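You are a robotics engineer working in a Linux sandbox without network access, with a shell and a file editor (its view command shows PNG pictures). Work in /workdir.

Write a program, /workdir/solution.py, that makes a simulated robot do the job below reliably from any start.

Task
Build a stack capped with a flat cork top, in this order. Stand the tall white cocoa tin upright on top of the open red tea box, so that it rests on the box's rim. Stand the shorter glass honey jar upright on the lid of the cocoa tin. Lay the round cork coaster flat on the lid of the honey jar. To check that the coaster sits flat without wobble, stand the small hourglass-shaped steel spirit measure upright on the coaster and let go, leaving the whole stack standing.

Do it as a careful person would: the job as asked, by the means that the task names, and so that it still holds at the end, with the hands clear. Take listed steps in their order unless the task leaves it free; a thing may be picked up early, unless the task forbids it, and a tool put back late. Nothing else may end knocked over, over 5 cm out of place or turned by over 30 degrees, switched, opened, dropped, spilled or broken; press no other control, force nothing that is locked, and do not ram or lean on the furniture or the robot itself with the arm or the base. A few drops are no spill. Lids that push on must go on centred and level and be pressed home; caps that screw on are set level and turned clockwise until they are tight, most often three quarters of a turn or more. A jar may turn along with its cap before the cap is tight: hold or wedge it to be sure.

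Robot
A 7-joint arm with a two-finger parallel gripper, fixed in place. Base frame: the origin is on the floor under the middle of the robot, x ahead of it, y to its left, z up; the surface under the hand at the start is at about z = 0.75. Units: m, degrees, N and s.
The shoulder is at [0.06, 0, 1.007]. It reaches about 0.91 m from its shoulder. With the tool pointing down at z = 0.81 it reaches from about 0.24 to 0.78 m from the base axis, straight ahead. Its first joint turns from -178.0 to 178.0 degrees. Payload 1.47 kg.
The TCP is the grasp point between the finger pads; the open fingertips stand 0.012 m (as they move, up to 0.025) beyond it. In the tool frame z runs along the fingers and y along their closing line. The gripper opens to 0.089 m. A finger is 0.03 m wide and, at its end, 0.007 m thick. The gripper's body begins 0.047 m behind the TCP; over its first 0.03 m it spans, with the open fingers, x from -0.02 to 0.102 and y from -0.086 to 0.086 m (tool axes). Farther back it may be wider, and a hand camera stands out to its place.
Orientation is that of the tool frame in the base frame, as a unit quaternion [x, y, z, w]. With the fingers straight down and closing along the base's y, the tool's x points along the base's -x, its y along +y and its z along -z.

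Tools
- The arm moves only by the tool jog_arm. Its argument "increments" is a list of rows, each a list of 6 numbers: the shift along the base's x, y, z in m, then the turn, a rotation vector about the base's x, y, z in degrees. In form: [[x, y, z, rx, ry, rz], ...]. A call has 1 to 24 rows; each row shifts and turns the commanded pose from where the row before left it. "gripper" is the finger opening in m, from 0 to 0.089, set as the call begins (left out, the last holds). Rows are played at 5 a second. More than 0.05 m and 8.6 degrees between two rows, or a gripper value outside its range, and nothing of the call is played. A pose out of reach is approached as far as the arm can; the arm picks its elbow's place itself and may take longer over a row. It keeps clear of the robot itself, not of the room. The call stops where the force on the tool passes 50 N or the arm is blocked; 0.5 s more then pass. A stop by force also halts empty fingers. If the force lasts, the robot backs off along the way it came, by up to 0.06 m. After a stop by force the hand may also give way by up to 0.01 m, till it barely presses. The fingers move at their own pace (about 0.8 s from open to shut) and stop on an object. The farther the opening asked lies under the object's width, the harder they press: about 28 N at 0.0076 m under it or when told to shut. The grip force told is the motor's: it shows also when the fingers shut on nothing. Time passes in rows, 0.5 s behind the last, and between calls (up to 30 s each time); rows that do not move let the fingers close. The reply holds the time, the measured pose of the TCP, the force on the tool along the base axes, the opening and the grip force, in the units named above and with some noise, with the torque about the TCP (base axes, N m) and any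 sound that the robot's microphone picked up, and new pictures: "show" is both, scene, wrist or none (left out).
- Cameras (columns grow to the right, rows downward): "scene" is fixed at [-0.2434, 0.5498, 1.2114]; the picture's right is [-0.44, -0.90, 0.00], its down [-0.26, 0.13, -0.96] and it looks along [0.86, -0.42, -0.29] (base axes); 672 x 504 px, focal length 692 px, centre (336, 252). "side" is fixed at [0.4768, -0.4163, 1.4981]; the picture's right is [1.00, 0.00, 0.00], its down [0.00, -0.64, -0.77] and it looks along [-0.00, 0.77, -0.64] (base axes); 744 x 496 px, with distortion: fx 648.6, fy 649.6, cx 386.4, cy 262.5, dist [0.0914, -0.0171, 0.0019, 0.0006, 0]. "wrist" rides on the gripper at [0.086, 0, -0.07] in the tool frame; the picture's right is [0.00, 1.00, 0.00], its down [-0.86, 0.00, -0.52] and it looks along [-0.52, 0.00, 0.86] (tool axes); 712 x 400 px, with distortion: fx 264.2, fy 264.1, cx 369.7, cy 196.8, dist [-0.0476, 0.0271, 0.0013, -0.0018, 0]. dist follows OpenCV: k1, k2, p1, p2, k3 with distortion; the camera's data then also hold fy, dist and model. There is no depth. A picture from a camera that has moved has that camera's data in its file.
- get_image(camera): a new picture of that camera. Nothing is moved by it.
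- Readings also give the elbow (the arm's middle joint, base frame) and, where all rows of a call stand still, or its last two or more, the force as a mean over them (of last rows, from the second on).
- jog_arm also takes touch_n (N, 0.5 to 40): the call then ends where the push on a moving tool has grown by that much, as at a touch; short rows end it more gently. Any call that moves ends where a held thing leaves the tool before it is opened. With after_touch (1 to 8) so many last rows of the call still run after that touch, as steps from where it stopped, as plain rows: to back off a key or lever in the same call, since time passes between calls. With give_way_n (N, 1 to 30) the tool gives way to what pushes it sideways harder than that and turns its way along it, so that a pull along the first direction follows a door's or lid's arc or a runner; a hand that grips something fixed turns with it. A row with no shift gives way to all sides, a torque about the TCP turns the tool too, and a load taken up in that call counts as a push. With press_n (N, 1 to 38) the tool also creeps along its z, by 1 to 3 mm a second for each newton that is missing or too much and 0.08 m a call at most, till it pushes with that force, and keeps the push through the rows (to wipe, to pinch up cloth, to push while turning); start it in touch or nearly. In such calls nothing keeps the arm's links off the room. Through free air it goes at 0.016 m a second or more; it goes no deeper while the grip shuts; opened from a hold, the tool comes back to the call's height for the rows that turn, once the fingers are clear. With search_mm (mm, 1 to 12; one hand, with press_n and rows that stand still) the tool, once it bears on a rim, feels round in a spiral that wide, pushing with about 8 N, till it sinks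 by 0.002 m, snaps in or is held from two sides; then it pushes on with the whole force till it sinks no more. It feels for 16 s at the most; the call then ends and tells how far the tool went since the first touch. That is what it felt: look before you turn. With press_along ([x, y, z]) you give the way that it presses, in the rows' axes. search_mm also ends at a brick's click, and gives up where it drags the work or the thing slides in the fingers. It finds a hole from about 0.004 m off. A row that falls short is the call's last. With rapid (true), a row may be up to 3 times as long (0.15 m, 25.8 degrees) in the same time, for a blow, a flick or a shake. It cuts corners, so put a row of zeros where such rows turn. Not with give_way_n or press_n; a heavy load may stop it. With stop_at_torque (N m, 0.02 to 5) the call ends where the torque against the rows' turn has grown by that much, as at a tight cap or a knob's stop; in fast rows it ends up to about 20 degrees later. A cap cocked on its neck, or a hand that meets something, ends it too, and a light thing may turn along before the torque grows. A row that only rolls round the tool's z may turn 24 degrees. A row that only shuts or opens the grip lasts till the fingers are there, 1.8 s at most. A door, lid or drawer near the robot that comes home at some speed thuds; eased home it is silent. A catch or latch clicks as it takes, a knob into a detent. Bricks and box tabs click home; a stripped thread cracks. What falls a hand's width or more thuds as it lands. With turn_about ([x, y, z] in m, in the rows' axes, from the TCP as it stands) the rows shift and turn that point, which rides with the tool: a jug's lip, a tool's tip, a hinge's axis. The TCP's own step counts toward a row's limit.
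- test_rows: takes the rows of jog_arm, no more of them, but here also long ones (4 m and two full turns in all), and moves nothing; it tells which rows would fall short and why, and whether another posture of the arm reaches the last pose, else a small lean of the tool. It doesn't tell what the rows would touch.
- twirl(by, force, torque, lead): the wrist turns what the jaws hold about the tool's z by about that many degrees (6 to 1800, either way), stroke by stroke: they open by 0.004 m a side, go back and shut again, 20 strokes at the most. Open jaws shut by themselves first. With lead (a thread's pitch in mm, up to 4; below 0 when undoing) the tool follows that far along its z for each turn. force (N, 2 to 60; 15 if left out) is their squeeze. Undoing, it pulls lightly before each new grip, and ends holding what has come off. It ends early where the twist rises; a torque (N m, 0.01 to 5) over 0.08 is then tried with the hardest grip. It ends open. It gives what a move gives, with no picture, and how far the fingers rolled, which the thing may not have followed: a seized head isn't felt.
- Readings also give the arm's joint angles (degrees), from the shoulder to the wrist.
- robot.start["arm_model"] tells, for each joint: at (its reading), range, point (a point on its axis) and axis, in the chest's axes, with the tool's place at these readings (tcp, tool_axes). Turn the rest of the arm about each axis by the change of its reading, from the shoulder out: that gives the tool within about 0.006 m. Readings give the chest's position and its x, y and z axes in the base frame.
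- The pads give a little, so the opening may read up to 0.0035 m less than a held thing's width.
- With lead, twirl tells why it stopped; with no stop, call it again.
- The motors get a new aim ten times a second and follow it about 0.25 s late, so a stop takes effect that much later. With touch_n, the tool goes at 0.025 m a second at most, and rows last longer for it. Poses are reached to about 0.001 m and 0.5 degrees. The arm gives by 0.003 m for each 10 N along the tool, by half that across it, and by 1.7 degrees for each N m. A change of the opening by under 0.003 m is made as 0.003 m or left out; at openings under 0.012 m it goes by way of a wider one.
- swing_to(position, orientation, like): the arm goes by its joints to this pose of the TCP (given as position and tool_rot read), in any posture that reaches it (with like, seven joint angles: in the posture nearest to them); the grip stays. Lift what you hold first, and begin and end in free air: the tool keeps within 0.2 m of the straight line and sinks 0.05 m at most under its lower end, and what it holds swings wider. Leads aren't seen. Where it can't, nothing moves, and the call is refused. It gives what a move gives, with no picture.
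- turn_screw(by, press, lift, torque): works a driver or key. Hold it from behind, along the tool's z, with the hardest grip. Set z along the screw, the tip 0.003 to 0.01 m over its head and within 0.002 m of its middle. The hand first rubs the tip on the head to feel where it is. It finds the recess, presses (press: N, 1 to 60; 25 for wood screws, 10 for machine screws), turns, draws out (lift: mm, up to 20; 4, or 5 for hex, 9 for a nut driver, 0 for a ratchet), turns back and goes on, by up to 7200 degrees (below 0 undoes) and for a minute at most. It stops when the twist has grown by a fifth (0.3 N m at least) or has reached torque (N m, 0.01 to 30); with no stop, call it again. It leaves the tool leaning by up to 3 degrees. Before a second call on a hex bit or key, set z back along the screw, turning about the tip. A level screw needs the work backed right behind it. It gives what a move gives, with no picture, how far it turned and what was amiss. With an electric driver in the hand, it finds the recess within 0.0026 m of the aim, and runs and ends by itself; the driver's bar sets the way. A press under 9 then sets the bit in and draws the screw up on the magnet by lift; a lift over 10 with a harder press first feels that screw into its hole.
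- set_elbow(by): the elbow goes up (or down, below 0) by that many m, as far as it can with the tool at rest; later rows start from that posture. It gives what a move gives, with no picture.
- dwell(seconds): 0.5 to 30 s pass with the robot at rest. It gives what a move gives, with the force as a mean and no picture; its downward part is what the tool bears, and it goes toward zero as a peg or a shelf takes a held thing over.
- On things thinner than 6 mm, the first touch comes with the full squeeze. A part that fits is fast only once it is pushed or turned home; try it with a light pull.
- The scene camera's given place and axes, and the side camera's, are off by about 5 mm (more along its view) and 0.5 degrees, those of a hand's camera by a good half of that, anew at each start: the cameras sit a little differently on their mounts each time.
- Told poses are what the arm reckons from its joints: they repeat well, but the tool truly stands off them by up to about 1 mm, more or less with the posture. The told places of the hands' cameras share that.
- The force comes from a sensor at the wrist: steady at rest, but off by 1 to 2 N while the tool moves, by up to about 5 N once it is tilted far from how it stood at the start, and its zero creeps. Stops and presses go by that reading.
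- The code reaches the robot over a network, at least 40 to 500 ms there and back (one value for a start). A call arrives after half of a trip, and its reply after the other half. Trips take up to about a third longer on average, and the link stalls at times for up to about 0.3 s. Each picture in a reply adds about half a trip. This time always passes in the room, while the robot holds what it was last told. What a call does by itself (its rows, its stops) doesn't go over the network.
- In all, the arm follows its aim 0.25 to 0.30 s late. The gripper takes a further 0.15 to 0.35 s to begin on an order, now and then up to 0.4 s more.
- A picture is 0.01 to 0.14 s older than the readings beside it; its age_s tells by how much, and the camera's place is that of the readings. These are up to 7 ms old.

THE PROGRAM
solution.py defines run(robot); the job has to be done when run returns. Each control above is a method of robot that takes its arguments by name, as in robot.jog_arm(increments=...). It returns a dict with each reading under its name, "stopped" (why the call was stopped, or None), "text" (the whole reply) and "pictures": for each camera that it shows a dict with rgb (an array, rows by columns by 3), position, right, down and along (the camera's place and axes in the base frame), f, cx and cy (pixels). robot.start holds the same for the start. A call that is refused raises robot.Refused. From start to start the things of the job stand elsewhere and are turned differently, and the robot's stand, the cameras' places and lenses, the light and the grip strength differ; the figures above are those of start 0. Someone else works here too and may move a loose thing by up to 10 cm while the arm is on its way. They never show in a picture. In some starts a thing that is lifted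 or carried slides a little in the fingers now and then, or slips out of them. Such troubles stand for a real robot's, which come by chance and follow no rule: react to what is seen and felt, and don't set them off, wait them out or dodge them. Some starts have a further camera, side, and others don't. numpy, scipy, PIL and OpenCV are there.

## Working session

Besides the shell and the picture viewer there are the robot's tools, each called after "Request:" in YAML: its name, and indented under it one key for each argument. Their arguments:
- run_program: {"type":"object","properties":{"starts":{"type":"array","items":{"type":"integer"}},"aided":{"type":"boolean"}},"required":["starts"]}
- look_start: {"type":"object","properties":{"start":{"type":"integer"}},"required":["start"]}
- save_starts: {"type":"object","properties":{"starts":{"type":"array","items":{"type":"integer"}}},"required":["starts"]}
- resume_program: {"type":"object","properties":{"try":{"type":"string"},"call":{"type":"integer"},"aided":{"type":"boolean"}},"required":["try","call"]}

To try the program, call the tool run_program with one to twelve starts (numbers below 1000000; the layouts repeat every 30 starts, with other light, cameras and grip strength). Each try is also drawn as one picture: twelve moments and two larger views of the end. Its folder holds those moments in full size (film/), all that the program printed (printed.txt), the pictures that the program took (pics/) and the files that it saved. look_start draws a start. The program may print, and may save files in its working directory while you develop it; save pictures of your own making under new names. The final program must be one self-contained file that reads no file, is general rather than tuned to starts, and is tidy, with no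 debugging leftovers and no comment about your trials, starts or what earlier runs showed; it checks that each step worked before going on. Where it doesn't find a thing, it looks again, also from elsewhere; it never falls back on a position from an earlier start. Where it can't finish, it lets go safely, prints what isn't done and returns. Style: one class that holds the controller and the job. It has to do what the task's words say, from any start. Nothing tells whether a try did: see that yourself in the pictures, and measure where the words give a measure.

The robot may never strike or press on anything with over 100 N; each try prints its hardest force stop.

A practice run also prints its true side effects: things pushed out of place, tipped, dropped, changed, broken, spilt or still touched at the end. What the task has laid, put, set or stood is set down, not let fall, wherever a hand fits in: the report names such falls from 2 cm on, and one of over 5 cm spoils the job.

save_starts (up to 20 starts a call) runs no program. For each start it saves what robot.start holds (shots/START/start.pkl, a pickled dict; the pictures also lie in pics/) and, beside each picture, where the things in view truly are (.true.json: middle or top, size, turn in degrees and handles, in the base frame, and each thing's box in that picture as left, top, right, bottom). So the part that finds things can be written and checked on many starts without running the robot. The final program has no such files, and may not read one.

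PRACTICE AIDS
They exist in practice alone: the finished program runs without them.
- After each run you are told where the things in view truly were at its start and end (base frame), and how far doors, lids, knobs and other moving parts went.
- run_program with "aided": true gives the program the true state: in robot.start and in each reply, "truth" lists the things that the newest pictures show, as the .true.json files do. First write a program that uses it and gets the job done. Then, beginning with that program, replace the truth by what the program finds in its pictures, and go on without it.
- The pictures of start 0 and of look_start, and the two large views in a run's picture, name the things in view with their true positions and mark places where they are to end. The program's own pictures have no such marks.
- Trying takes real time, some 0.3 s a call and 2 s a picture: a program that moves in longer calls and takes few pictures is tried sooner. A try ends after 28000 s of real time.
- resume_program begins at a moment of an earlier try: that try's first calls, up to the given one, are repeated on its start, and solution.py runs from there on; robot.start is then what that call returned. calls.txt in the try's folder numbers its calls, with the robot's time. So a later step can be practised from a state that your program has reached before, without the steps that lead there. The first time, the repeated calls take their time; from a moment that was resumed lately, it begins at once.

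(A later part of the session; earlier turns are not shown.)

```bash
cd /workdir && cat src/00_head.py src/10_base.py src/20_plan.py
```

```text
"""Stack a cocoa tin, a honey jar, a cork coaster and a spirit measure on a tea box."""
from collections import namedtuple
from contextlib import suppress
from types import SimpleNamespace

import cv2
import numpy as np
from scipy import ndimage
from scipy.optimize import least_squares
from scipy.spatial.transform import Rotation

TABLE = 0.75
UP = np.array([0.0, 0.0, 1.0])
OPEN = 0.089

BOX, TIN, JAR, COASTER, MEASURE = "tea box", "cocoa tin", "honey jar", "coaster", "spirit measure"
STACK = [BOX, TIN, JAR, COASTER, MEASURE]
PEDESTAL = "what the coaster lies on"
# A fallen thing goes by another name. The yaw of a lying one points from its foot to its lid.
FALLEN = {TIN: "fallen cocoa tin", JAR: "fallen honey jar", COASTER: "fallen coaster"}
LYING, FLAT = [FALLEN[TIN], FALLEN[JAR]], FALLEN[COASTER]

# radius: of the top outline; skirt: how far that outline goes down; body: the widest radius;
# width, depth: the fingers' opening on it and how far under its top they hold it;
# colour: how it looks from above; proof: how well a picture has to match it, from 0 to 1.
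Shape = namedtuple("Shape", "radius skirt body height width depth colour proof")
SHAPES = {
    BOX: Shape(None, 0.0, 0.043, 0.078, None, None, "dark", 0.55),
    TIN: Shape(0.040, 0.018, 0.043, 0.129, 0.085, 0.021, "gold", 0.55),
    JAR: Shape(0.0286, 0.014, 0.035, 0.099, 0.070, 0.040, "gold", 0.55),
    COASTER: Shape(0.0495, 0.005, 0.050, 0.006, 0.006, 0.003, "cork", 0.65),
    MEASURE: Shape(0.021, 0.0, 0.022, 0.088, 0.033, 0.040, "dark", 0.72),
    PEDESTAL: Shape(0.025, 0.0, 0.032, None, None, None, None, None),
    FALLEN[TIN]: Shape(0.040, 0.018, 0.041, 0.129, 0.079, 0.065, "print", 0.35),
    FALLEN[JAR]: Shape(0.0286, 0.014, 0.035, 0.099, 0.070, 0.052, "honey", 0.3),
    FLAT: Shape(0.0495, 0.005, 0.050, 0.006, 0.084, -0.009, "cork", 0.65),
}
BOX_RIM = (0.064, 0.0255)  # half length and half width
PINCH_OPENING = 0.036  # for going over and under the coaster's edge
PINCH_REACH = 0.061  # from the TCP to the middle of the pinched coaster
CHORD_REACH = 0.042  # the same for one flat on the table: wider than the hand, it is taken across a chord
HANG_DEPTH = 0.033  # from the rim down to the TCP when the measure hangs on level fingers by its flare
SHORT_LIFT = 0.08  # a lidded thing that can't be carried straight is lifted this far and then swung
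SWING_COST = 6.0  # what that counts as, against the strain of straight strokes

# Spheres that cover the arm: last joint that moves it, x, y, z from the shoulder at zero angles, radius.
ARM_SPHERES = np.array([
    (1, 0, 0, 0.1, 0.075), (1, 0, 0, 0.18, 0.06), (2, 0.03, 0, 0.24, 0.06),
    (2, 0.053, 0.05, 0.293, 0.06), (2, 0.053, -0.05, 0.293, 0.06),
    (3, -0.01, 0.05, 0.36, 0.06), (3, -0.01, -0.05, 0.36, 0.06), (3, -0.025, 0, 0.42, 0.05),
    (4, -0.025, 0, 0.47, 0.048), (4, -0.025, -0.01, 0.515, 0.048),
    (4, -0.025, -0.05, 0.57, 0.042), (4, -0.025, -0.05, 0.636, 0.05),
    (5, -0.025, 0.015, 0.636, 0.055), (5, -0.063, 0, 0.636, 0.05),
    (5, -0.101, 0, 0.63, 0.052), (5, -0.101, 0, 0.675, 0.046), (5, -0.101, 0, 0.715, 0.046)])
# Spheres that cover the hand: share of the opening that adds to y, x, y, z in the tool frame, radius.
HAND_SPHERES = np.array(
    [(0, -0.042, 0, -0.1, 0.032), (0, 0.087, 0, -0.083, 0.028), (0, 0.055, 0, -0.108, 0.018)]
    + [(side * share, 0, side * y, z, radius) for side in (-1, 1) for share, y, z, radius in (
        (0, 0.02, -0.135, 0.04), (0, 0.02, -0.1, 0.04), (0, 0.028, -0.068, 0.031),
        (0.35, 0.033, -0.048, 0.022), (0.5, 0.004, -0.01, 0.017), (0.5, 0.004, 0.01, 0.017))])
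# Joint angles within which the arm neither stretches straight nor folds onto itself.
WORKING_RANGE = np.radians([(-175, 175), (-116, 118), (-100, 100), (28, 165), (-175, 175), (-85, 170), (-175, 175)])
MAST = (-0.115, 0.175, 0.03)  # x, y and radius of the mast on the robot's stand

# The map of the room: its cell, its lowest corner and its cells along x, y and z.
CELL, MAP_CORNER, MAP_SIZE = 0.01, np.array([-0.3, -0.8, TABLE + 0.01]), (140, 180, 46)


class StackBuilder:
    """Controller and job. A thing's place is [x, y, z of its top, yaw]; a setback is a RuntimeError."""

    def __init__(self, robot):
        self.robot = robot
        self.setbacks = (RuntimeError, robot.Refused)
        self.reading = robot.start
        self.random = np.random.default_rng(0)
        self.load_arm(robot.start)

        position, rotation = self.pose_of(robot.start)
        self.mount = rotation.T @ (robot.start["pictures"]["wrist"]["position"] - position)
        self.sight = rotation.T @ robot.start["pictures"]["wrist"]["along"]
        self.mount_error = np.zeros(6)

        self.ground = np.moveaxis(np.indices(MAP_SIZE[:2] + (1,)), 0, -1)[:, :, 0] * CELL + MAP_CORNER
        self.free = np.zeros(MAP_SIZE, bool)
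        self.table = np.ones(MAP_SIZE[:2], np.uint8)
        self.seen = np.zeros(MAP_SIZE, np.uint16)
        self.footprints = []
        self.clutter = np.full(MAP_SIZE[:2], TABLE)
        self.room_distance = np.ones(MAP_SIZE)

        self.places = {}
        self.missed = {}
        self.stacked = [BOX]
        self.held = None
        self.barred = []

    # ------------------------------------------------------------------ geometry

    @staticmethod
    def pose_of(reading):
        return np.array(reading["position"]), Rotation.from_quat(reading["tool_rot"]).as_matrix()

    @property
    def pose(self):
        return self.pose_of(self.reading)

    @property
    def joints(self):
        return np.radians(self.reading["joint angles"])

    @property
    def obstacles(self):
        """The known things, and those that have dropped out of sight but may still be where they were."""
        return {**self.missed, **self.places}

    @staticmethod
    def tool_axes(azimuth, pitch, roll=0.0):
        """Tool orientations (degrees): pitch 0 points down, 90 along the azimuth; roll 0 has the camera in front."""
        angles = np.stack(np.broadcast_arrays(azimuth, 180 - np.asarray(pitch), 180 + np.asarray(roll)), axis=-1)
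        return Rotation.from_euler("ZYZ", angles, degrees=True).as_matrix()

    @staticmethod
    def turned(rotation, turn):
        return Rotation.from_rotvec(turn).as_matrix() @ rotation

    @staticmethod
    def turn_between(rotation, goal):
        return Rotation.from_matrix(goal @ np.swapaxes(rotation, -1, -2)).as_rotvec()

    def azimuth_of(self, point):
        return np.degrees(np.arctan2(point[..., 1] - self.shoulder[1], point[..., 0] - self.shoulder[0]))

    @staticmethod
    def fingertip(opening):
        """How far the fingertips stand beyond the TCP; they advance as they shut."""
        return 0.025 - 0.013 * (opening / OPEN) ** 2.5

    @staticmethod
    def side_distance(name, place, points):
        """Level distances of points from a thing's side; the box and lying things count as rounded bars."""
        offset = points[..., :2] - place[:2]
        if name == BOX or name in LYING:
            half = 0.04 if name == BOX else SHAPES[name].height / 2 - 0.01
            along = np.array([np.cos(place[3]), np.sin(place[3])])
            offset = offset - np.clip(offset @ along, -half, half)[..., None] * along
        return np.linalg.norm(offset, axis=-1) - SHAPES[name].body

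    @staticmethod
    def frame(name, place):
        """The middle of a thing's own top, and its axes: the third runs from its foot to that top."""
        if name not in LYING:
            return place[:3], np.eye(3)
        shape, along = SHAPES[name], np.array([np.cos(place[3]), np.sin(place[3]), 0])
        return place[:3] - shape.body * UP + shape.height / 2 * along, np.c_[-UP, np.cross(UP, along), along]

    @staticmethod
    def cells(points):
        """The map's indices of points, given with or without their heights."""
        return tuple(np.clip(np.round((values - low) / CELL).astype(int), 0, size - 1)
                     for values, low, size in zip(np.moveaxis(points, -1, 0), MAP_CORNER, MAP_SIZE))

    def held_rims(self):
        """Points round the top and then round the foot of the held thing, in the tool frame."""
        shape, angle = SHAPES[self.held.name], np.linspace(0, 2 * np.pi, 24)
        ring = (shape.body + 0.003) * np.c_[np.cos(angle), np.sin(angle), 0 * angle]
        return np.r_[ring + 0.002 * UP, ring - (shape.height + 0.002) * UP] @ self.held.axes.T + self.held.top

    # ------------------------------------------------------------------ the arm's model

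    def load_arm(self, start):
        model = start["arm_model"]
        chest, origin = np.array(start["chest axes"]).T, np.array(start["chest position"])
        self.model_joints = np.radians(model["at"])
        self.pivots = np.array(model["point"]) @ chest.T + origin
        self.spins = np.array(model["axis"]) @ chest.T
        self.spins /= np.linalg.norm(self.spins, axis=1, keepdims=True)
        self.model_tcp = chest @ model["tcp"] + origin
        self.model_tool = Rotation.from_matrix(chest @ np.array(model["tool_axes"]).T).as_matrix()
        self.shoulder = self.pivots[0]

        self.sphere_links = ARM_SPHERES[:, 0].astype(int)
        turns, shifts = (part[0, self.sphere_links] for part in self.link_motions(np.zeros((1, 7))))
        self.sphere_centres = np.einsum("kji,kj->ki", turns, self.shoulder + ARM_SPHERES[:, 1:4] @ chest.T - shifts)

    def link_motions(self, joints):
        """Each link's turn and shift from the modelled posture, for many postures at once."""
        turn, shift, turns, shifts = np.eye(3), 0.0, [], []
        for angle, spin, pivot in zip((joints - self.model_joints).T, self.spins, self.pivots):
            cross, angle = np.cross(np.eye(3), spin), angle[:, None, None]
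            after = turn @ (np.eye(3) + np.sin(angle) * cross + (1 - np.cos(angle)) * (cross @ cross))
            turn, shift = after, shift + (turn - after) @ pivot
            turns.append(turn)
            shifts.append(shift)
        return np.stack(turns, axis=1), np.stack(shifts, axis=1)

    def forward(self, joints):
        """The tool's positions, orientations and Jacobians in these postures."""
        turns, shifts = self.link_motions(joints)
        position = turns[:, 6] @ self.model_tcp + shifts[:, 6]
        spins = np.einsum("nkij,kj->nki", turns, self.spins)
        pivots = np.einsum("nkij,kj->nki", turns, self.pivots) + shifts
        jacobian = np.concatenate([np.cross(spins, position[:, None] - pivots), spins], axis=2)
        return position, turns[:, 6] @ self.model_tool, jacobian.transpose(0, 2, 1)

    def inverse(self, joints, position, rotation, rounds):
        """The nearest postures that reach the poses, and whether they do."""
        for _ in range(rounds):
            now, axes, jacobian = self.forward(joints)
            error = np.c_[position - now, self.turn_between(axes, rotation)]
            transposed = jacobian.transpose(0, 2, 1)
            step = (transposed @ np.linalg.solve(jacobian @ transposed + 1e-4 * np.eye(6), error[..., None]))[..., 0]
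            step /= np.maximum(1, np.abs(step).max(axis=1, keepdims=True) / 0.4)
            joints = np.clip(joints + step, *WORKING_RANGE.T)
        return joints, np.linalg.norm(error, axis=1) < 0.002

    def clearance(self, joints, opening, touching=()):
        """The least gap round the arm in each posture; the hand may meet the things named in touching."""
        turns, shifts = self.link_motions(joints)
        arm = np.einsum("nkij,kj->nki", turns[:, self.sphere_links], self.sphere_centres) + shifts[:, self.sphere_links]
        hand = HAND_SPHERES[:, 1:] + np.outer(HAND_SPHERES[:, 0], [0, opening, 0, 0])
        if self.held:
            hand = np.r_[hand, np.c_[self.held_rims()[-24::2], np.zeros(12)]]
        links, radii = np.r_[self.sphere_links, [6] * len(hand)], np.r_[ARM_SPHERES[:, 4], hand[:, 3]]
        hand = (hand[:, :3] @ self.model_tool.T + self.model_tcp) @ turns[:, 6].transpose(0, 2, 1) + shifts[:, 6, None]
        points = np.concatenate([arm, hand], axis=1)

        floor = TABLE - (0.05 if FLAT in touching else 0.015)
        gaps = np.minimum(self.room_distance[self.cells(points)], points[..., 2] - floor)
        gaps = np.minimum(gaps, np.linalg.norm(points[..., :2] - MAST[:2], axis=-1) - MAST[2])
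        column = np.linalg.norm(points[..., :2] - self.shoulder[:2], axis=-1)
        column = np.hypot(column, np.maximum(points[..., 2] - self.shoulder[2] - 0.05, 0)) - 0.1
        gaps = np.where(links > 3, np.minimum(gaps, column), gaps)
        touching = [*touching, PEDESTAL] if COASTER in touching else touching
        for name, place in self.obstacles.items():
            side, above = self.side_distance(name, place, points), points[..., 2] - place[2]
            gap = np.hypot(np.maximum(side, 0), np.maximum(above, 0))
            gaps = np.where((links == 6) & (name in touching), gaps, np.minimum(gaps, gap))
        return (gaps - radii).min(axis=1)

    def strain(self, joints, opening, touching=()):
        """A cost for each posture: it grows near obstacles and joint limits, and is infinite at them."""
        gap = self.clearance(joints, opening, touching)
        margin = np.minimum(joints - WORKING_RANGE[:, 0], WORKING_RANGE[:, 1] - joints).min(axis=1)
        cost = 6 * np.maximum(1 - gap / 0.05, 0) ** 2 + 2 * np.maximum(1 - margin / 0.4, 0) ** 2
        cost += 0.3 * joints[:, 2] ** 2
        for posture in self.barred:
            cost[np.abs(joints - posture).max(axis=1) < 0.3] = np.inf
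        return np.where((gap > 0.004) & (margin > 0.03), cost, np.inf)

    def postures(self, positions, rotations, seeds):
        """Postures that reach the poses, from several seeds each, and the pose that each belongs to."""
        index = np.repeat(np.arange(len(positions)), seeds)
        spread = np.radians([30, 20, 35, 20, 150, 80, 150]) * self.random.uniform(-1, 1, (len(index), 7))
        spread[::seeds] = 0
        joints = np.radians([0, 0, 0, 95, 0, 55, 0]) + spread
        joints[:, 0] += np.radians(self.azimuth_of(positions))[index]
        joints, reached = self.inverse(joints, positions[index], rotations[index], 35)
        return joints[reached], index[reached]

    def trace(self, joints, position, rotation, opening, touching=()):
        """Follow straight strokes from postures to poses: the postures at their ends and their worst strain."""
        start, axes, _ = self.forward(joints)
        turn = self.turn_between(axes, rotation)
        length = max(np.linalg.norm(position - start, axis=1).max() / 0.03, np.linalg.norm(turn, axis=1).max() / 0.15)
        cost = np.zeros(len(joints))
        for share in np.linspace(0, 1, int(length) + 2)[1:]:
            before = joints
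            joints, reached = self.inverse(joints, start + share * (position - start), self.turned(axes, share * turn), 3)
            smooth = reached & (np.abs(joints - before).max(axis=1) < 0.35)
            cost = np.maximum(cost, np.where(smooth, self.strain(joints, opening, touching), np.inf))
        return joints, cost

    # ------------------------------------------------------------------ planning

    def grip_point(self, name, place, rotation):
        """Where the TCP is when the tool, turned like this, holds the thing at this place."""
        shape, fingers = SHAPES[name], rotation[..., 2]
        if name == COASTER:
            return place[:3] - shape.depth * UP - PINCH_REACH * fingers
        if name == FLAT:
            return place[:3] - shape.depth * UP + CHORD_REACH * rotation[..., 0]
        top, axes = self.frame(name, place)
        steep = np.clip(-fingers @ axes[:, 2:], 0.01, 1)
        short = 0.006 if name == FALLEN[TIN] else 0.0  # of the axis: lying, the tin would meet the palm
        palm_limit = (0.043 + short - shape.radius * np.sqrt(1 - steep ** 2)) / steep
        return top - np.minimum(shape.depth, palm_limit) * axes[:, 2] - short * fingers

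    def approach_point(self, name, rotation):
        """Where the TCP ends its approach: for the coaster, with the edge just over the lower finger."""
        place, fingers = self.places[name], rotation[..., 2]
        point = self.grip_point(name, place, rotation)
        if name == COASTER:
            point = point + SHAPES[name].body * (fingers - self.levelled(rotation)[..., 2]) + 0.007 * UP
        return point

    def levelled(self, rotation):
        """These orientations, tipped so that the fingers lie level."""
        fingers = rotation[..., 2]
        axis = np.cross(fingers, UP)
        return self.turned(rotation, axis / np.linalg.norm(axis, axis=-1, keepdims=True) * np.arcsin(-fingers[..., 2:]))

    def destination(self, name):
        """The thing's place on top of the stack."""
        return self.places[self.stacked[-1]] + [0, 0, SHAPES[name].height, 0]

    def carry_top(self, name):
        """How high the thing's top is carried, so that its foot clears all that is on its way."""
        way = np.linspace(self.places[name][:2], self.destination(name)[:2], 30)
        tops = [ndimage.maximum_filter(self.clutter, 11)[self.cells(way)].max()]
        tops += [place[2] for other, place in self.places.items()
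                 if other != name and self.side_distance(other, place, way).min() < SHAPES[name].body + 0.04]
        return max(tops) + SHAPES[name].height + {COASTER: 0.08, MEASURE: 0.06}.get(name, 0.04)

    @staticmethod
    def open_width(name):
        """The fingers' opening on their way to a thing."""
        return {COASTER: PINCH_OPENING, MEASURE: 0.058}.get(name, OPEN)

    def rate_carries(self, name, joints):
        """For postures that hold the lifted thing: the cost and the end orientation of the best way onto the stack."""
        turns = np.radians(np.arange(-160, 161, 20))
        count, opening, place = len(joints), self.open_width(name), self.destination(name)
        joints, turns = np.repeat(joints, len(turns), axis=0), np.tile(turns, count)
        lifted, rotation, _ = self.forward(joints)
        rotation = self.turned(rotation, turns[:, None] * UP)
        goal = self.grip_point(name, place, rotation)
        joints, cost = self.trace(joints, np.c_[goal[:, :2], lifted[:, 2]], rotation, opening, [name])
        for position in (goal, goal - 0.09 * rotation[..., 2]):
            joints, more = self.trace(joints, position, rotation, opening, self.stacked + [name])
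            cost = np.maximum(cost, more)
        cost = (cost + 0.15 * np.abs(turns)).reshape(count, -1)
        return cost.min(axis=1), rotation.reshape(count, -1, 3, 3)[np.arange(count), cost.argmin(axis=1)]

    def lifted_pose(self, name, position, rotation):
        """The pose in which the thing, gripped at this pose, is ready to be carried."""
        rise = self.carry_top(name) - self.places[name][2]
        return position + rise * UP, self.levelled(rotation) if name in (COASTER, MEASURE) else rotation

    def rate_lifts(self, name, joints):
        """For postures that grip the thing: the cost of lifting it and carrying it onto the stack in straight strokes."""
        if name not in STACK:
            return np.full(len(joints), np.inf)
        lifted = self.lifted_pose(name, *self.forward(joints)[:2])
        joints, cost = self.trace(joints, *lifted, self.open_width(name), [name])
        return np.maximum(cost, self.rate_carries(name, joints)[0])

    def plan_pick(self, name):
        """The best grip from which the thing also gets onto the stack: its orientation and the posture above it.

        What the pictures left unseen counts as tall at first, and as less so if that leaves no way.
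        """
        for tallest in (0.3, 0.11, 0.05):
            self.update_room(tallest)
            plan = self.best_grip(name)
            if plan:
                return plan
            print("NOPLAN", tallest)  # DEBUG
        raise RuntimeError(f"no grip brings the {name} onto the stack")

    def grips(self, name):
        """Tool orientations in which a thing may be gripped, and a cost for each."""
        if name == COASTER:
            choices = np.arange(0, 360, 10), [78, 71, 64, 57], [-90, 90]
        elif name == FLAT:
            choices = np.arange(0, 360, 15), [0], [0]
        elif name in LYING:
            choices = [-18, -9, 0, 9, 18], [100, 90, 80] + [70, 60, 50] * (name == FALLEN[JAR]), [0]
        else:
            choices = np.arange(0, 360, 15), [68, 62, 55, 48] if name == MEASURE else [0, 9, 18, 35, 50], [0]
        azimuth, pitch, roll = (choice.ravel() for choice in np.meshgrid(*choices))
        cost = (90 - pitch) / 12 if name in (COASTER, MEASURE) else ((pitch - 70 * (name in LYING)) / 40) ** 2
        return self.frame(name, self.places[name])[1] @ self.tool_axes(azimuth, pitch, roll), cost

    def best_grip(self, name):
        rotations, bias = self.grips(name)
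        points, opening = self.approach_point(name, rotations), self.open_width(name)
        joints, index = self.postures(points, rotations, 8)
        cost = self.strain(joints, opening, [name])
        keep = np.flatnonzero(np.isfinite(cost))
        if not len(keep):
            return None
        joints, index, cost = joints[keep], index[keep], cost[keep]
        point, rotation = points[index], rotations[index]

        standoff = point - self.standoff(name) * rotation[..., 2]
        above, way_in = self.trace(joints, standoff, rotation, opening, [name])
        rise = 0.14 if name == COASTER else 0.05
        above, way_down = self.trace(above, standoff + rise * UP, rotation, opening, [name])
        way_up = self.trace(joints, point + SHORT_LIFT * UP, rotation, opening, [name])[1]
        cost = np.max([cost, way_in, way_down, way_up], axis=0) + bias[index]
        cost += 0.05 * np.abs(above - self.joints).sum(axis=1)

        order = np.argsort(cost)[:np.isfinite(cost).sum()]
        order = order[np.sort(np.unique(index[order] * 2 + (joints[order, 4] > 0), return_index=True)[1])]
        best, best_cost, swinging = None, np.inf, np.inf if name in (COASTER, MEASURE) else SWING_COST
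        for first in range(0, len(order), 30):
            batch = order[first:first + 30]
            if cost[batch[0]] >= best_cost:
                break
            total = cost[batch] + np.minimum(self.rate_lifts(name, joints[batch]), swinging)
            if total.min() < best_cost:
                best, best_cost = batch[total.argmin()], total.min()
        if best is None:
            return None
        print("PLAN", name, "cost %.2f %.2f" % (best_cost, cost[best]), 0, np.degrees(np.arccos(np.clip(-rotation[best, 2, 2], -1, 1))).round().astype(int), 0, np.degrees(joints[best]).round())  # DEBUG
        return rotation[best], above[best]

    @staticmethod
    def standoff(name):
        """How far before the end of its approach the hand takes its last look."""
        return 0.04 if name == COASTER else 0.075
```

```bash
cd /workdir && cat src/30_vision.py src/40_room.py
```

```text
    # ------------------------------------------------------------------ pictures

    def make_view(self, reading, camera="wrist"):
        """A picture with its camera's data, white-balanced on the table, and its cues."""
        shot = reading["pictures"][camera]
        view = SimpleNamespace(
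            on_hand=camera == "wrist",
            axes=np.array([shot["right"], shot["down"], shot["along"]]).T,
            origin=np.array(shot["position"], float),
            focal=np.array([shot["f"], shot.get("fy", shot["f"])]),
            centre=np.array([shot["cx"], shot["cy"]]),
            dist=shot.get("dist", np.zeros(5)),
            usable=np.ones(shot["rgb"].shape[:2], np.uint8))
        if view.on_hand:
            view.position, view.rotation = self.pose_of(reading)
            view.origin = view.position + view.rotation @ self.mount
            self.mask_hand(view, reading["opening"])

        rgb = shot["rgb"].astype(np.float32)
        sample = rgb[::3, ::3][view.usable[::3, ::3] > 0]
        sample = sample[np.ptp(sample, axis=1) < 0.25 * sample.max(axis=1)]
        sample = sample[sample.mean(axis=1) >= np.percentile(sample.mean(axis=1), 40)]
        unclipped = sample[sample.max(axis=1) <= max(250, sample.max(axis=1).min())]
        white = np.median(unclipped, axis=0)
        view.rgb = rgb / (white / white.mean() * np.median(sample))

        view.clipped = cv2.GaussianBlur(rgb.max(axis=2), (0, 0), 1.3) > 249
        self.add_cues(view, glare=rgb.min(axis=2) > 225)
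        return view

    def add_cues(self, view, glare):
        """Give a view its edge directions and, for each kind of surface, how much each pixel looks like it."""
        grey = cv2.GaussianBlur(view.rgb.mean(axis=2), (0, 0), 0.8)
        gx, gy = (cv2.Sobel(grey, -1, dx, 1 - dx, scale=0.125) for dx in (1, 0))
        tensor = cv2.GaussianBlur(np.dstack([gx * gx - gy * gy, 2 * gx * gy, gx * gx + gy * gy]), (0, 0), 1.0)
        view.edges = tensor[..., :2] / (tensor[..., 2:] + 0.025 ** 2)

        hue, saturation, value = cv2.split(cv2.cvtColor(view.rgb, cv2.COLOR_RGB2HSV))
        band = self.band
        cues = {
            "glare": glare,
            "gold": np.maximum(band(hue, 34, 39, 60, 66) * band(saturation, 0.25, 0.5), 0.4 * glare),
            "cork": band(hue, 20, 26, 37, 42) * band(saturation, 0.2, 0.33, 0.62, 0.75),
            "dark": 1 - band(value, 0.45, 0.85),
            "honey": (1 - band(hue, 25, 35, 320, 340)) * band(saturation, 0.12, 0.3) * (1 - band(value, 0.6, 0.8)),
            "print": band(np.sqrt(tensor[..., 2]), 0.01, 0.035) * (1 - band(saturation, 0.2, 0.35))}
        view.cues = {kind: np.round(255.0 * cue).astype(np.uint8) for kind, cue in cues.items()}

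    def cue(self, view, kind, pixels):
        """How much a view looks like a kind of surface at these pixel places, from 0 to 1."""
        return self.sample(view.cues[kind], pixels) / np.float32(255)

    @staticmethod
    def band(values, *corners):
        """Soft test: 0 to 1 between the first two corners, back to 0 between the last two."""
        return np.interp(values, corners, (0, 1, 1, 0)[:len(corners)]).astype(np.float32)

    def mask_hand(self, view, opening):
        """Blank the fingers, the palm and the held thing in a view of the hand camera."""
        half, tip = opening / 2, self.fingertip(opening) + 0.003
        parts = [[(x, y, z) for x in (-0.03, 0.029) for y in (-0.05, 0.05) for z in (-0.047, -0.06)]]
        for side in (-1, 1):
            inner = side * (half - 0.004)
            parts.append([(x, y, z) for x in (-0.019, 0.019) for y, z in (
                (inner, tip), (inner, -0.05), (side * (half + 0.013), tip), (side * (half + 0.02), -0.05))])
            parts.append([(x, y, z) for x in (-0.019, 0.019) for y, z in (
                (inner, -0.05), (side * (half + 0.018), tip - 0.043), (side * (half + 0.038), -0.047))])
        if self.held:
            parts.append(self.held_rims())
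        for part in parts:
            pixels = np.clip(self.project(view, part @ view.rotation.T + view.position), -3000, 3000).astype(np.int32)
            cv2.fillConvexPoly(view.usable, cv2.convexHull(pixels), 0)

    def camera_pose(self, view):
        """Place and axes of a view's camera, with the hand camera's mounting error taken out."""
        if not view.on_hand:
            return view.origin, view.axes
        return (view.origin + view.axes @ self.mount_error[:3],
                view.axes @ cv2.Rodrigues(self.mount_error[3:])[0])

    def project(self, view, points):
        origin, axes = self.camera_pose(view)
        local = (points - origin) @ axes
        depth = np.maximum(local[..., 2], 1e-3)
        x, y = local[..., 0] / depth, local[..., 1] / depth
        r2 = np.minimum(x * x + y * y, 4.0)
        k1, k2, p1, p2, k3 = view.dist
        radial = 1 + r2 * (k1 + r2 * (k2 + r2 * k3))
        bent = np.stack([x * radial + 2 * p1 * x * y + p2 * (r2 + 2 * x * x),
                         y * radial + 2 * p2 * x * y + p1 * (r2 + 2 * y * y)], axis=-1)
        return bent * view.focal + view.centre

    @staticmethod
    def sample(image, pixels):
        """The image's values at a 2-D array of pixel places; 0 outside of it."""
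        return cv2.remap(image, np.clip(pixels, -9, 9000).astype(np.float32), None, cv2.INTER_LINEAR)

    # ------------------------------------------------------------------ finding things

    @staticmethod
    def outline(name, yaw=0.0):
        """Points round a thing's top, from its middle, and their outward normals."""
        if name == BOX:
            length, width = BOX_RIM
            along, across = np.linspace(-0.85, 0.85, 20) * length, np.linspace(-0.7, 0.7, 12) * width
            points = np.r_[along + 1j * width, along - 1j * width, length + 1j * across, -length + 1j * across]
            normals = np.repeat([1j, -1j, 1, -1], [20, 20, 12, 12])
        else:
            normals = np.exp(2j * np.pi * np.arange(64) / 64)
            points = SHAPES[name].radius * normals
        return [np.c_[z.real, z.imag, np.zeros(len(z))] for z in (points * np.exp(1j * yaw), normals * np.exp(1j * yaw))]

    def top_view(self, views, colour, grid):
        """Edge directions and a colour cue, averaged over the views, on a level grid of points."""
        total, weights = np.zeros(grid.shape[:2] + (3,), np.float32), np.zeros(grid.shape[:2], np.float32)
        for view in views:
            pixels = self.project(view, grid)
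            ray = grid - view.origin
            weight = cv2.erode(self.sample(view.usable, pixels), np.ones((5, 5))) * ray[..., 2] ** 2
            weight = (weight / np.sum(ray ** 2, axis=-1) ** 2).astype(np.float32)
            flat = cv2.GaussianBlur(self.sample(view.rgb, pixels), (0, 0), 0.8)
            gx, gy = (cv2.Sobel(flat, -1, dx, 1 - dx, scale=0.125) for dx in (1, 0))
            xx, yy, xy = (cv2.GaussianBlur((a * b).mean(axis=2), (0, 0), 0.8) for a, b in ((gx, gx), (gy, gy), (gx, gy)))
            energy = xx + yy + 0.035 ** 2
            layers = [(xx - yy) / energy, 2 * xy / energy, self.cue(view, colour, pixels)]
            total += np.dstack(layers) * weight[..., None]
            weights += weight
        return cv2.split(total / (weights[..., None] + 0.05))

    def search(self, name, views, centre, span, tops, step=0.002):
        """The few places within span of centre that look most like the thing, the best first."""
        half = int(0.09 / step)
        offsets = np.arange(-int(span / step) - half, int(span / step) + half + 1) * step
        best, poses = np.zeros((len(offsets) - 2 * half,) * 2), np.zeros((len(offsets) - 2 * half,) * 2 + (2,))
        for top in tops:
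            grid = np.dstack(np.meshgrid(centre[0] + offsets, centre[1] + offsets) + (np.full((len(offsets),) * 2, top),))
            cos2, sin2, cue = self.top_view(views, SHAPES[name].colour, grid)
            for yaw in np.radians(np.arange(0, 180, 5)) if name == BOX else [0.0]:
                points, normals = self.outline(name, yaw)
                turn = 2 * np.arctan2(normals[:, 1], normals[:, 0])

                def gather(field, where, weights):
                    kernel = np.zeros((2 * half + 1,) * 2, np.float32)
                    cells = np.round(where[:, :2] / step).astype(int) + half
                    np.add.at(kernel, (cells[:, 1], cells[:, 0]), weights / len(where))
                    return cv2.matchTemplate(field, kernel, cv2.TM_CCORR)

                edges = gather(cos2, points, np.cos(turn)) + gather(sin2, points, np.sin(turn))
                inside = gather(cue, np.r_[points - 0.004 * normals, 0.6 * points], 1.0)
                outside = gather(cue, points + 0.014 * normals, 1.0)
                score = np.sqrt(np.maximum(edges, 0) * np.maximum(inside - 0.5 * outside, 0))
                poses[score > best] = top, yaw
                best = np.maximum(best, score)
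        peaks = np.argwhere((best == ndimage.maximum_filter(best, half)) & (best > max(0.2, 0.5 * best.max())))
        peaks = sorted(map(tuple, peaks), key=lambda peak: -best[peak])[:4]
        print("PEAKS", name, [round(best[peak], 2).item() for peak in peaks])  # DEBUG
        return [np.r_[grid[row + half, column + half, :2], poses[row, column]] for row, column in peaks]

    def match_outline(self, name, place, view, reach):
        """Edges in a view within reach (m) of the thing's outline, and how many were looked for."""
        shape = SHAPES[name]
        points, normals = self.outline(name, place[3])
        points += place[:3]
        facing = np.sum(normals * (self.camera_pose(view)[0] - points), axis=1) > 0
        glaring = self.cue(view, "glare", self.project(view, points - 0.002 * normals)[None])[0] > 0.5
        glaring &= shape.colour == "gold"
        drop = shape.skirt * (facing & ~glaring)
        points[:, 2] -= drop
        pixels = self.project(view, points)
        tangent = self.project(view, points + 0.001 * np.cross(UP, normals)) - pixels
        across = tangent[:, ::-1] * [1, -1] / (np.linalg.norm(tangent, axis=1, keepdims=True) + 1e-9)
        across *= np.sign(np.sum(across * (self.project(view, points + 0.001 * normals) - pixels), axis=1))[:, None]

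        limit = np.clip(reach * view.focal[0] / np.linalg.norm(place[:3] - view.origin), 2, 25)
        steps = np.arange(-np.ceil(limit) - 1, np.ceil(limit) + 1.1, 0.5)
        line = pixels[:, None] + steps[:, None] * across[:, None]
        visible = self.sample(view.usable, line).min(axis=1) > 0
        mix = np.where(glaring[:, None], [0, 0, -2], [1, 1, 1] if shape.colour == "dark" else [-1.5, -0.5, 2])
        profile = np.einsum("nkc,nc->nk", self.sample(view.rgb, line), mix / 3)
        slope = ndimage.gaussian_filter1d(profile, 1.5, axis=1, order=1, mode="nearest") * 2
        peak = 1 + (slope * np.exp(-0.4 * (steps / limit) ** 2))[:, 1:-1].argmax(axis=1)
        before, at, after = (slope[np.arange(len(peak)), peak + k] for k in (-1, 0, 1))
        shift = np.clip(0.5 * (after - before) / np.maximum(2 * at - before - after, 1e-6), -1, 1)
        edge = pixels + (steps[peak] + 0.5 * shift)[:, None] * across
        good = visible & (at > 0.02)
        return SimpleNamespace(name=name, view=view, index=np.flatnonzero(good), drop=drop[good],
                               edge=edge[good], across=across[good], sought=visible.sum())

    def misfit(self, match, place):
        """Distances (px) of the matched edges from the outline of a thing at this place."""
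        points = self.outline(match.name, place[3])[0][match.index] + place[:3] - match.drop[:, None] * UP
        return np.sum((self.project(match.view, points) - match.edge) * match.across, axis=1)

    def refine(self, places, views, calibrate=False):
        """Fit things' places to the edges in the views; calibrating also fits the camera's mount to them and the hand."""
        names = list(places)
        first = np.concatenate([places[name] for name in names] + [np.zeros(6)] * calibrate)
        sigma = np.concatenate([
            [0.03, 0.03, (0.02 if name == COASTER else 0.001) if calibrate else 0.0001, 0.5 if name == BOX else 0.0001]
            for name in names] + [[0.003] * 3, [0.005] * 3] * calibrate)
        guess = first.copy()
        if calibrate:
            guess[-6:] = self.mount_error

        def unpack(values):
            if calibrate:
                self.mount_error = values[-6:].copy()
            return {name: values[4 * i:4 * i + 4].copy() for i, name in enumerate(names)}

        def residuals(values, matches, softness, column):
            now, tips = unpack(values), views[0].position + 0.012 * views[0].rotation[:, 2]
            errors = np.concatenate([self.misfit(match, now[match.name]) for match in matches] + [[]])
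            off_middle = 0.0 if column is None else 20 * (self.project(views[0], tips)[0] - column)
            return np.r_[errors / np.sqrt(1 + np.abs(errors) / softness) ** 1.5, (values - first) / sigma, off_middle]

        for reach, softness in ((0.008, 3.0), (0.004, 1.5), (0.003, 1.0)):
            matches = [self.match_outline(name, place, view, reach)
                       for name, place in unpack(guess).items() for view in views]
            matches = [match for match in matches if len(match.index) >= max(12, 0.5 * match.sought)]
            column = self.between_fingers(views) if calibrate else None
            guess = least_squares(residuals, guess, x_scale=sigma, max_nfev=12, args=(matches, softness, column)).x
        return unpack(guess)

    def support(self, name, place, view):
        """How many outline points a view can show, and the share of them that lie on an edge."""
        match = self.match_outline(name, place, view, 0.003)
        tolerance = max(1.2, 0.0015 * view.focal[0] / np.linalg.norm(place[:3] - view.origin))
        return match.sought, np.sum(np.abs(self.misfit(match, place)) < tolerance) / max(match.sought, 1)

    def between_fingers(self, views):
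        """The pixel column midway between the open fingers, or None; they alone are the same in all views."""
        view, across, edges = views[0], np.arange(0.035, 0.055, 0.0002), []
        for side in (-1, 1):
            strip = np.array([[(x, side * y, 0.012) for y in across] for x in np.linspace(-0.008, 0.008, 7)])
            pixels = self.project(view, strip @ view.rotation.T + view.position)
            spread = np.std([self.sample(other.rgb, pixels).mean(axis=(0, 2)) for other in views], axis=0)
            edges.append(across[ndimage.gaussian_filter1d(spread, 2, order=1).argmin()])
        print("FINGERS", np.round(edges, 4), round(sum(edges), 4), self.mount_error)  # DEBUG
        middle = view.position + view.rotation @ [0, (edges[1] - edges[0]) / 2, 0.012]
        return self.project(view, middle)[0] if abs(sum(edges) - OPEN) < 0.002 else None

    def follows_edges(self, view, pixels):
        """For each curve of pixel places: how well the edges in a view run along it, from -1 to 1."""
        chords = pixels[:, 2:] - pixels[:, :-2]
        turn = 2 * np.arctan2(chords[..., 1], chords[..., 0])
        cos2, sin2 = np.moveaxis(self.sample(view.edges, pixels[:, 1:-1]), -1, 0)
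        return -np.mean(cos2 * np.cos(turn) + sin2 * np.sin(turn), axis=1)

    def find_hanging(self, view):
        """The middle of the rim and the axis of a measure hanging on the fingers, in the tool frame, and a score."""
        x, y, z, lean = np.mgrid[-4:4.1, -1:1.1, -26:20.1, -32:33:2].reshape(4, -1, 1)
        middle = np.stack([HANG_DEPTH + x / 1000, y / 1000, z / 1000], axis=-1)
        axis = np.stack([np.cos(np.radians(lean)), 0 * lean, np.sin(np.radians(lean))], axis=-1)
        angle = np.arange(34)[:, None] * np.pi / 16
        rim = middle + SHAPES[MEASURE].radius * (np.cos(angle) * [0, 1, 0] + np.sin(angle) * np.cross(axis, [0, 1, 0]))
        score = np.concatenate([self.follows_edges(view, self.project(view, part @ view.rotation.T + view.position))
                                for part in np.array_split(rim, 12)])
        best = score.argmax()
        return middle[best, 0], axis[best, 0], score[best]

    def on_lying(self, view, name, places, offsets, radius, angles):
        """Pixels on a lying thing at each place: at offsets along it and angles (degrees) from the line of sight."""
        along = np.c_[np.cos(places[:, 3]), np.sin(places[:, 3]), 0 * places[:, 3]][:, None]
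        middle = places[:, None, :3] - SHAPES[name].body * UP
        across = np.cross(along, view.origin - middle)
        across /= np.linalg.norm(across, axis=-1, keepdims=True)
        offset, angle = np.reshape(np.meshgrid(offsets, np.radians(angles)), (2, -1, 1))
        outward = np.cos(angle) * np.cross(across, along) + np.sin(angle) * across
        return self.project(view, middle + offset * along + radius * outward)

    def rate_lying(self, name, places, views):
        """How much the views look like the thing lying at each place: by its lid, its body and its edges."""
        shape, front, sides = SHAPES[name], [-65, -45, -20, 20, 45, 65], [-90, 90]
        half, lid, body = shape.height / 2, shape.radius, shape.width / 2 - 0.0015
        on_lid, on_body = half - shape.skirt * np.array([0.8, 0.25]), np.linspace(0.012 - half, half - 0.025, 5)
        patches = [(0, "gold", 1.0, on_lid, lid, front), (0, "gold", -0.5, half - 1.5 * shape.skirt, lid, front),
                   (0, "gold", -0.5, on_lid, lid + 0.007, sides),
                   (1, shape.colour, 1.0, on_body, body - 0.002, [-60, -25, 25, 60]),
                   (1, shape.colour, -1.0, on_body[:-1], body + 0.008, sides)]
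        edges = [(np.linspace(0.005 - half, half - 0.037, 10), body, side) for side in sides]
        edges += [(*rim, np.arange(-84, 85, 14)) for rim in ((half, lid), (half - shape.skirt, lid), (0.002 - half, body))]

        total, weights = np.zeros((3, len(places))), 0.5
        for view in views:
            shown = self.sample(view.usable, self.on_lying(view, name, places, [0.01 - half, 0, half], lid, [-80, 80]))
            weight = shown.min(axis=1) / np.sum((places[:, :3] - view.origin) ** 2, axis=1)
            if not weight.any():
                continue
            for part, kind, share, *patch in patches:
                total[part] += weight * share * self.cue(view, kind, self.on_lying(view, name, places, *patch)).mean(axis=1)
            for edge in edges:
                total[2] += weight * self.follows_edges(view, self.on_lying(view, name, places, *edge)) / len(edges)
            weights = weights + weight
        return np.cbrt(np.prod(np.maximum(total / weights, 0), axis=0))

    def fit_lying(self, name, views, guesses):
        """The best place of a lying thing at or near one of these guesses, and its score."""
        steps = np.mgrid[-3:4, -3:4, 0:1, -3:4].reshape(4, -1).T * [0.004, 0.004, 0, 0.1]
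        for scale in (1, 0.4, 0.15, 0):
            scores = self.rate_lying(name, guesses, views)
            guesses = guesses[scores.argmax()] + scale * steps
        print("FALLEN", name, guesses[0].round(4), scores.max().round(2))  # DEBUG
        return guesses[0], scores.max()

    # ------------------------------------------------------------------ the room

    def carve(self, view):
        """Mark as free all that lies between a view's camera and bare table; in glare only wide areas count."""
        smooth = cv2.GaussianBlur(view.rgb, (0, 0), 1.3)
        grey = smooth.mean(axis=2)
        slope = np.hypot(*(cv2.Sobel(smooth, -1, dx, 1 - dx, scale=0.125) for dx in (0, 1))).max(axis=2)
        plain = (np.ptp(smooth, axis=2) < 0.09 * grey) & (slope < 0.026) & (grey > 0.35) & (view.usable > 0)
        plain = self.wide_parts(plain & ~view.clipped, 13) | self.wide_parts(plain, 61)
        bare = self.largest_part(plain)
        for level in range(MAP_SIZE[2]):
            pixels = self.project(view, self.ground + level * CELL * UP)
            self.free[..., level] |= self.sample(bare, pixels) > 0
            self.seen[..., level] += self.sample(view.usable, pixels)

    @staticmethod
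    def wide_parts(mask, width):
        disc = cv2.getStructuringElement(cv2.MORPH_ELLIPSE, (width, width))
        return cv2.morphologyEx(mask.astype(np.uint8), cv2.MORPH_OPEN, disc, borderValue=0)

    @staticmethod
    def largest_part(mask):
        labels = ndimage.label(mask)[0]
        return (labels == 1 + np.bincount(labels.ravel(), minlength=2)[1:].argmax()).astype(np.uint8)

    @staticmethod
    def hull_of(mask):
        return cv2.fillConvexPoly(np.zeros_like(mask), cv2.convexHull(cv2.findNonZero(mask)), 1)

    def update_room(self, tallest=0.3):
        """Heights of the clutter, and distances from it and from all that lies beyond the table."""
        ground, levels = self.ground, MAP_CORNER[2] + CELL * np.arange(MAP_SIZE[2])
        table = self.largest_part(self.free[..., 0])
        if not table.any():
            raise RuntimeError("the table is not in view")
        room = self.hull_of(table | (np.linalg.norm(ground[..., :2] - self.shoulder[:2], axis=-1) < 0.3))
        self.table = self.hull_of(table)
        covered = cv2.erode(self.table, np.ones((7, 7))) > table
        for name, place in self.footprints:
            covered &= self.side_distance(name, place, ground) > 0.025

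        rooted = np.cumprod(~self.free, axis=2, dtype=bool)
        loose = ~self.free & (self.seen > 1) & (levels < TABLE + 0.17)
        heights = np.where(rooted | loose, levels, TABLE).max(axis=2)
        self.clutter = ndimage.grey_opening(np.where(covered, np.minimum(heights, TABLE + tallest), TABLE), 3)
        solid = (levels <= self.clutter[..., None]) | (room == 0)[..., None]
        self.room_distance = ndimage.distance_transform_edt(~solid) * CELL
```

```bash
cd /workdir && cat src/50_motion.py src/60_look.py
```

```text
    # ------------------------------------------------------------------ moving

    def jog(self, rows, **options):
        """Play rows; gives why they were stopped, if they were."""
        self.reading = self.robot.jog_arm(increments=np.asarray(rows, float).tolist(), **options)
        self.check_hold()
        return self.reading["stopped"]

    def check_hold(self):
        """When the fingers close further on a held thing, let them settle and tell what has become of it."""
        held = self.held
        if not held or abs(self.reading["opening"] - held.opening) < min(0.004, held.opening / 2):
            return
        self.reading = self.robot.dwell(seconds=1)
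        if self.reading["opening"] < held.opening / 2:
            self.held = None
            raise RuntimeError(f"the {held.name} slipped out of the fingers")
        held.opening = self.reading["opening"]
        raise RuntimeError(f"the {held.name} shifted in the fingers")

        self.jog(np.zeros((4, 6)), gripper=opening)

    def look(self):
        self.jog(np.zeros((1, 6)), show="wrist")
        return self.make_view(self.reading)

    def move(self, position, rotation=None, stride=0.035, **options):
        """A straight stroke through free air that starts and ends softly."""
        start, axes = self.pose
        turn = np.zeros(3) if rotation is None else np.degrees(self.turn_between(axes, rotation))
        count = 2 + int(1.5 * max(np.linalg.norm(position - start) / stride, np.linalg.norm(turn) / 8))
        time = np.linspace(0, 1, count + 1)
        rows = np.outer(np.diff(3 * time ** 2 - 2 * time ** 3), np.r_[position - start, turn])
        for part in np.array_split(rows, -(-count // 24)):
            if self.jog(part, **options):
                raise RuntimeError(f"the arm was stopped ({self.reading['stopped']})")
        if np.linalg.norm(self.pose[0] - position) > 0.006:
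            raise RuntimeError("the arm fell short of its aim")

    def probe(self, position, rotation, stride):
        """A slow stroke among things. At a touch the hand goes back, and its posture is barred from later plans."""
        start = self.pose
        try:
            self.move(position, rotation, stride, touch_n=4)
        except RuntimeError:
            self.barred.append(self.joints)
            self.move(*start)
            raise

    def feel(self, position, stride):
        """Creep toward a position; True if the tool touched something on the way."""
        shift = position - self.pose[0]
        count = 1 + int(np.linalg.norm(shift) / stride)
        rows = np.tile(np.r_[shift / count, 0, 0, 0], (count, 1))
        return any(self.jog(part, touch_n=3) for part in np.array_split(rows, -(-count // 24)))

    def travel(self, goal):
        """Go by the joints to a posture, by way of another where that keeps farther from things.

        False if there is no way; the posture is then barred from later plans.
        """
        refusals = 0
        for _ in range(3):
            start, opening = self.joints, self.reading["opening"]
            detours = self.random.normal(size=(200, 7)) * np.linspace(0, 0.6, 200)[:, None]
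            vias = np.clip((start + goal) / 2 + detours, *WORKING_RANGE.T)
            paths = np.concatenate([np.linspace(start, vias, 12, axis=1), np.linspace(vias, goal, 12, axis=1)], axis=1)
            gaps = self.clearance(paths.reshape(-1, 7), opening).reshape(len(vias), -1)
            least = min(0.015, gaps[0, 0] - 0.005, gaps[0, -1] - 0.005)
            cost = 10 * np.max(np.maximum(1 - gaps / min(0.05, gaps[0, 0], gaps[0, -1]), 0) ** 2, axis=1)
            cost += np.linalg.norm(detours, axis=1)
            cost[gaps.min(axis=1) < least] = np.inf
            cost[:40 * refusals] = np.inf
            print("TRAVEL", cost.argmin(), round(cost.min(), 2), gaps[cost.argmin()].min().round(3), np.degrees(goal).round())  # DEBUG
            if not np.isfinite(cost.min()):
                continue
            corners = [start, goal] if cost.argmin() == 0 else [start, vias[cost.argmin()], goal]
            try:
                for begin, end in zip(corners, corners[1:]):
                    for joints in np.linspace(begin, end, 2 + int(np.abs(end - begin)[:6].max() / 0.9))[1:]:
                        self.swing(joints)
                return True
            except self.robot.Refused:
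                print("REFUSED")  # DEBUG
                refusals += 1
        self.barred.append(goal)
        print("BARRED")  # DEBUG
        return False

    def swing(self, joints):
        position, rotation, _ = self.forward(joints[None])
        self.reading = self.robot.swing_to(position=position[0].tolist(), like=np.degrees(joints).tolist(),
                                           orientation=Rotation.from_matrix(rotation[0]).as_quat().tolist())
        self.check_hold()
        if self.reading["stopped"]:
            raise RuntimeError(f"the arm was stopped ({self.reading['stopped']})")

    def reach(self, positions, rotations):
        """Travel to the easiest of these poses; False if none can be reached safely."""
        joints, _ = self.postures(positions, rotations, 6)
        for _ in range(3 if len(joints) else 0):
            strain = self.strain(joints, self.reading["opening"])
            cost = np.where(strain < 3, strain, np.inf) + 0.2 * np.abs(joints - self.joints).sum(axis=1)
            if np.isfinite(cost.min()) and self.travel(joints[cost.argmin()]):
                return True
        return False

    # ------------------------------------------------------------------ looking

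    def overlook(self, first_azimuth):
        """Views from three arcs above the table, as far as the table is seen to go."""
        azimuth, radius, pitch = np.array([(first_azimuth + turn, *arc) for turn in range(-120, 121, 30)
                                           for arc in ((0.33, 22), (0.46, 26), (0.62, 35))]).T
        positions = np.c_[radius * np.cos(np.radians(azimuth)), radius * np.sin(np.radians(azimuth)), 0 * radius]
        positions += [*self.shoulder[:2], max([TABLE + 0.4] + [place[2] + 0.12 for place in self.obstacles.values()])]
        rotations, waiting, views = self.tool_axes(azimuth, pitch), list(range(len(positions))), []
        while True:
            waiting.sort(key=lambda spot: np.linalg.norm(positions[spot] - self.pose[0]))
            near_table = ndimage.maximum_filter(self.table, 9)
            spot = next((spot for spot in waiting if near_table[self.cells(positions[spot, :2])]
                         and self.reach(positions[[spot]], rotations[[spot]])), None)
            if spot is None:
                return views
            waiting.remove(spot)
            views.append(self.look())
            self.carve(views[-1])
            self.update_room()

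    def candidates(self, name, views):
        """Places on the table where the views may show the thing; the coaster may lie on something."""
        shape = SHAPES[name]
        if name not in LYING:
            tops = TABLE + shape.height + (np.arange(0.03, 0.12, 0.01) if name == COASTER else np.zeros(1))
            return self.search(name, views, self.shoulder + [0.35, 0.1, 0], 0.65, tops, 0.003)

        grid = self.ground * [1, 1, 0] + (TABLE + 2 * shape.body) * UP
        gold = self.top_view(views, "gold", grid - 0.02 * UP)[2] * ndimage.maximum_filter(self.table, 11)
        for other, place in self.places.items():
            gold *= self.side_distance(other, place, grid) > 0
        lids, arm = grid.reshape(-1, 3)[np.argsort(-gold.ravel())[:200]], (shape.height - shape.skirt) / 2
        guesses = [np.r_[lid - arm * np.array([np.cos(yaw), np.sin(yaw), 0]), yaw]
                   for lid in lids for yaw in np.radians(np.arange(0, 360, 15))]
        place, score = self.fit_lying(name, views, np.array(guesses))
        return [place] if score > shape.proof / 2 else []

    def survey(self):
        """Map the clutter, find all things and calibrate the hand camera on them."""
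        self.set_grip(OPEN)
        views = self.overlook(self.azimuth_of(self.pose[0]))
        found = {name: self.candidates(name, views) for name in STACK}
        places = self.refine({name: places[0] for name, places in found.items() if places}, views, calibrate=True)
        for name, place in places.items():
            if name != COASTER:
                place[2] = TABLE + SHAPES[name].height
            shares = sorted(share for sought, share in (self.support(name, place, view) for view in views) if sought > 30)
            print("SURVEY", len(views), name, place.round(4), np.round(shares[-3:], 2))  # DEBUG
            if len(shares) > 1 and shares[-2] > SHAPES[name].proof:
                self.note(name, place)
        for name in STACK:
            if name not in self.places:
                self.find(name, views)

    def find(self, name, views=()):
        """Seek a thing all over the table and confirm it from close above; gives the name that it was found under."""
        self.set_grip(OPEN)
        for attempt in range(2):
            if attempt or not views:
                views = self.overlook(self.azimuth_of(self.pose[0]) + 15 * attempt)
            for sought in [name, FALLEN[name]] if name in FALLEN else [name]:
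                for guess in self.candidates(sought, views):
                    place = self.spot(sought, self.look(), guess, 0.02) if self.look_down_on(guess) else None
                    if place is not None:
                        self.note(sought, place)
                        if name != BOX:
                            self.missed.clear()
                        return sought
        raise RuntimeError(f"the {name} cannot be found")

    def look_down_on(self, place):
        """Bring the hand camera over a place; False if it cannot get there."""
        azimuth, pitch, height = (part.ravel() for part in np.meshgrid(np.arange(0, 360, 30), [20, 35, 50], [0.22, 0.3]))
        rotations = self.tool_axes(azimuth, pitch)
        sight = rotations @ self.sight
        return self.reach(place[:3] - height[:, None] * sight - rotations @ self.mount, rotations)

    def note(self, name, place):
        print("NOTE", name, place.round(4), "t", self.reading["time"])  # DEBUG
        self.places[name] = place
        self.footprints.append((name, place))
        if name == COASTER and place[2] < TABLE + 0.2:
            self.places[PEDESTAL] = place

    def miss(self, name):
        self.missed[name] = self.places.pop(name)

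    def spot(self, name, view, known, span, slack=0.0):
        """The thing's place within span of a known one, or None; a sighting within slack confirms the known one."""
        if name in LYING:
            steps = np.mgrid[-8:9, -8:9, 0:1, -2:3].reshape(4, -1).T * [0.008, 0.008, 0, 0.2]
            place, score = self.fit_lying(name, [view], known + steps)
            return place if score > SHAPES[name].proof else None
        shape, best, best_share, enough = SHAPES[name], None, 0.0, False
        for searching in (False, True):
            for guess in self.search(name, [view], known, span, [known[2]])[:2] if searching else [known]:
                place = self.refine({name: guess}, [view])[name]
                sought, share = self.support(name, place, view)
                print("SPOT", name, ((place - known) * 1000).round(1), sought, round(share, 2), "searched" * searching)  # DEBUG
                if sought >= 12 and share > best_share:
                    best, best_share, enough = place, share, sought >= (36 if name == BOX else 22)
            if best_share > 0.8:
                break
        if not enough:
            return None
        if np.linalg.norm(best[:2] - known[:2]) < slack:
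            return known if best_share > shape.proof * (0.55 if shape.colour == "gold" else 1) else None
        return best if best_share > shape.proof else None

    def locate(self, name, span=0.13, slack=0.0):
        """Bring a thing's place up to date, from here or else from nearby; gives how far it has moved, or None."""
        before, stands = self.places[name], []
        while True:
            view = self.look()
            place = self.spot(name, view, before, span, slack)
            if place is not None:
                if name in self.stacked and np.linalg.norm(place[:2] - before[:2]) > 0.015:
                    for below in self.stacked[:-1]:
                        self.note(below, self.places[below] + (place - before) * [1, 1, 0, 0])
                self.note(name, place)
                return np.linalg.norm(place[:2] - before[:2])
            stands.append(view.position)
            if len(stands) > 3 or not self.step_aside(name, view, stands):
                return None

    def step_aside(self, name, view, stands):
        """Shift the hand, away from where it has stood, till its camera sees round the thing's place."""
        steps = np.linspace(-0.16, 0.16, 9)
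        positions = stands[0] + np.stack(np.meshgrid(steps, steps, [0.0, 0.06]), axis=-1).reshape(-1, 3)
        points, normals = self.outline(name, self.places[name][3])
        points = np.r_[points, points + 0.03 * normals] + self.places[name][:3]
        visible = self.sample(view.usable, self.project(view, points - (positions - view.position)[:, None])).mean(axis=1)
        joints = np.tile(self.joints, (len(positions), 1))
        cost = self.trace(joints, positions, view.rotation, self.reading["opening"], [name])[1]
        cost += 15 * (1 - visible) + 10 * np.linalg.norm(positions - stands[0], axis=1)
        cost[np.linalg.norm(positions[:, None] - stands, axis=2).min(axis=1) < 0.07] = np.inf
        if np.isfinite(cost.min()):
            self.move(positions[cost.argmin()])
        return np.isfinite(cost.min())
```

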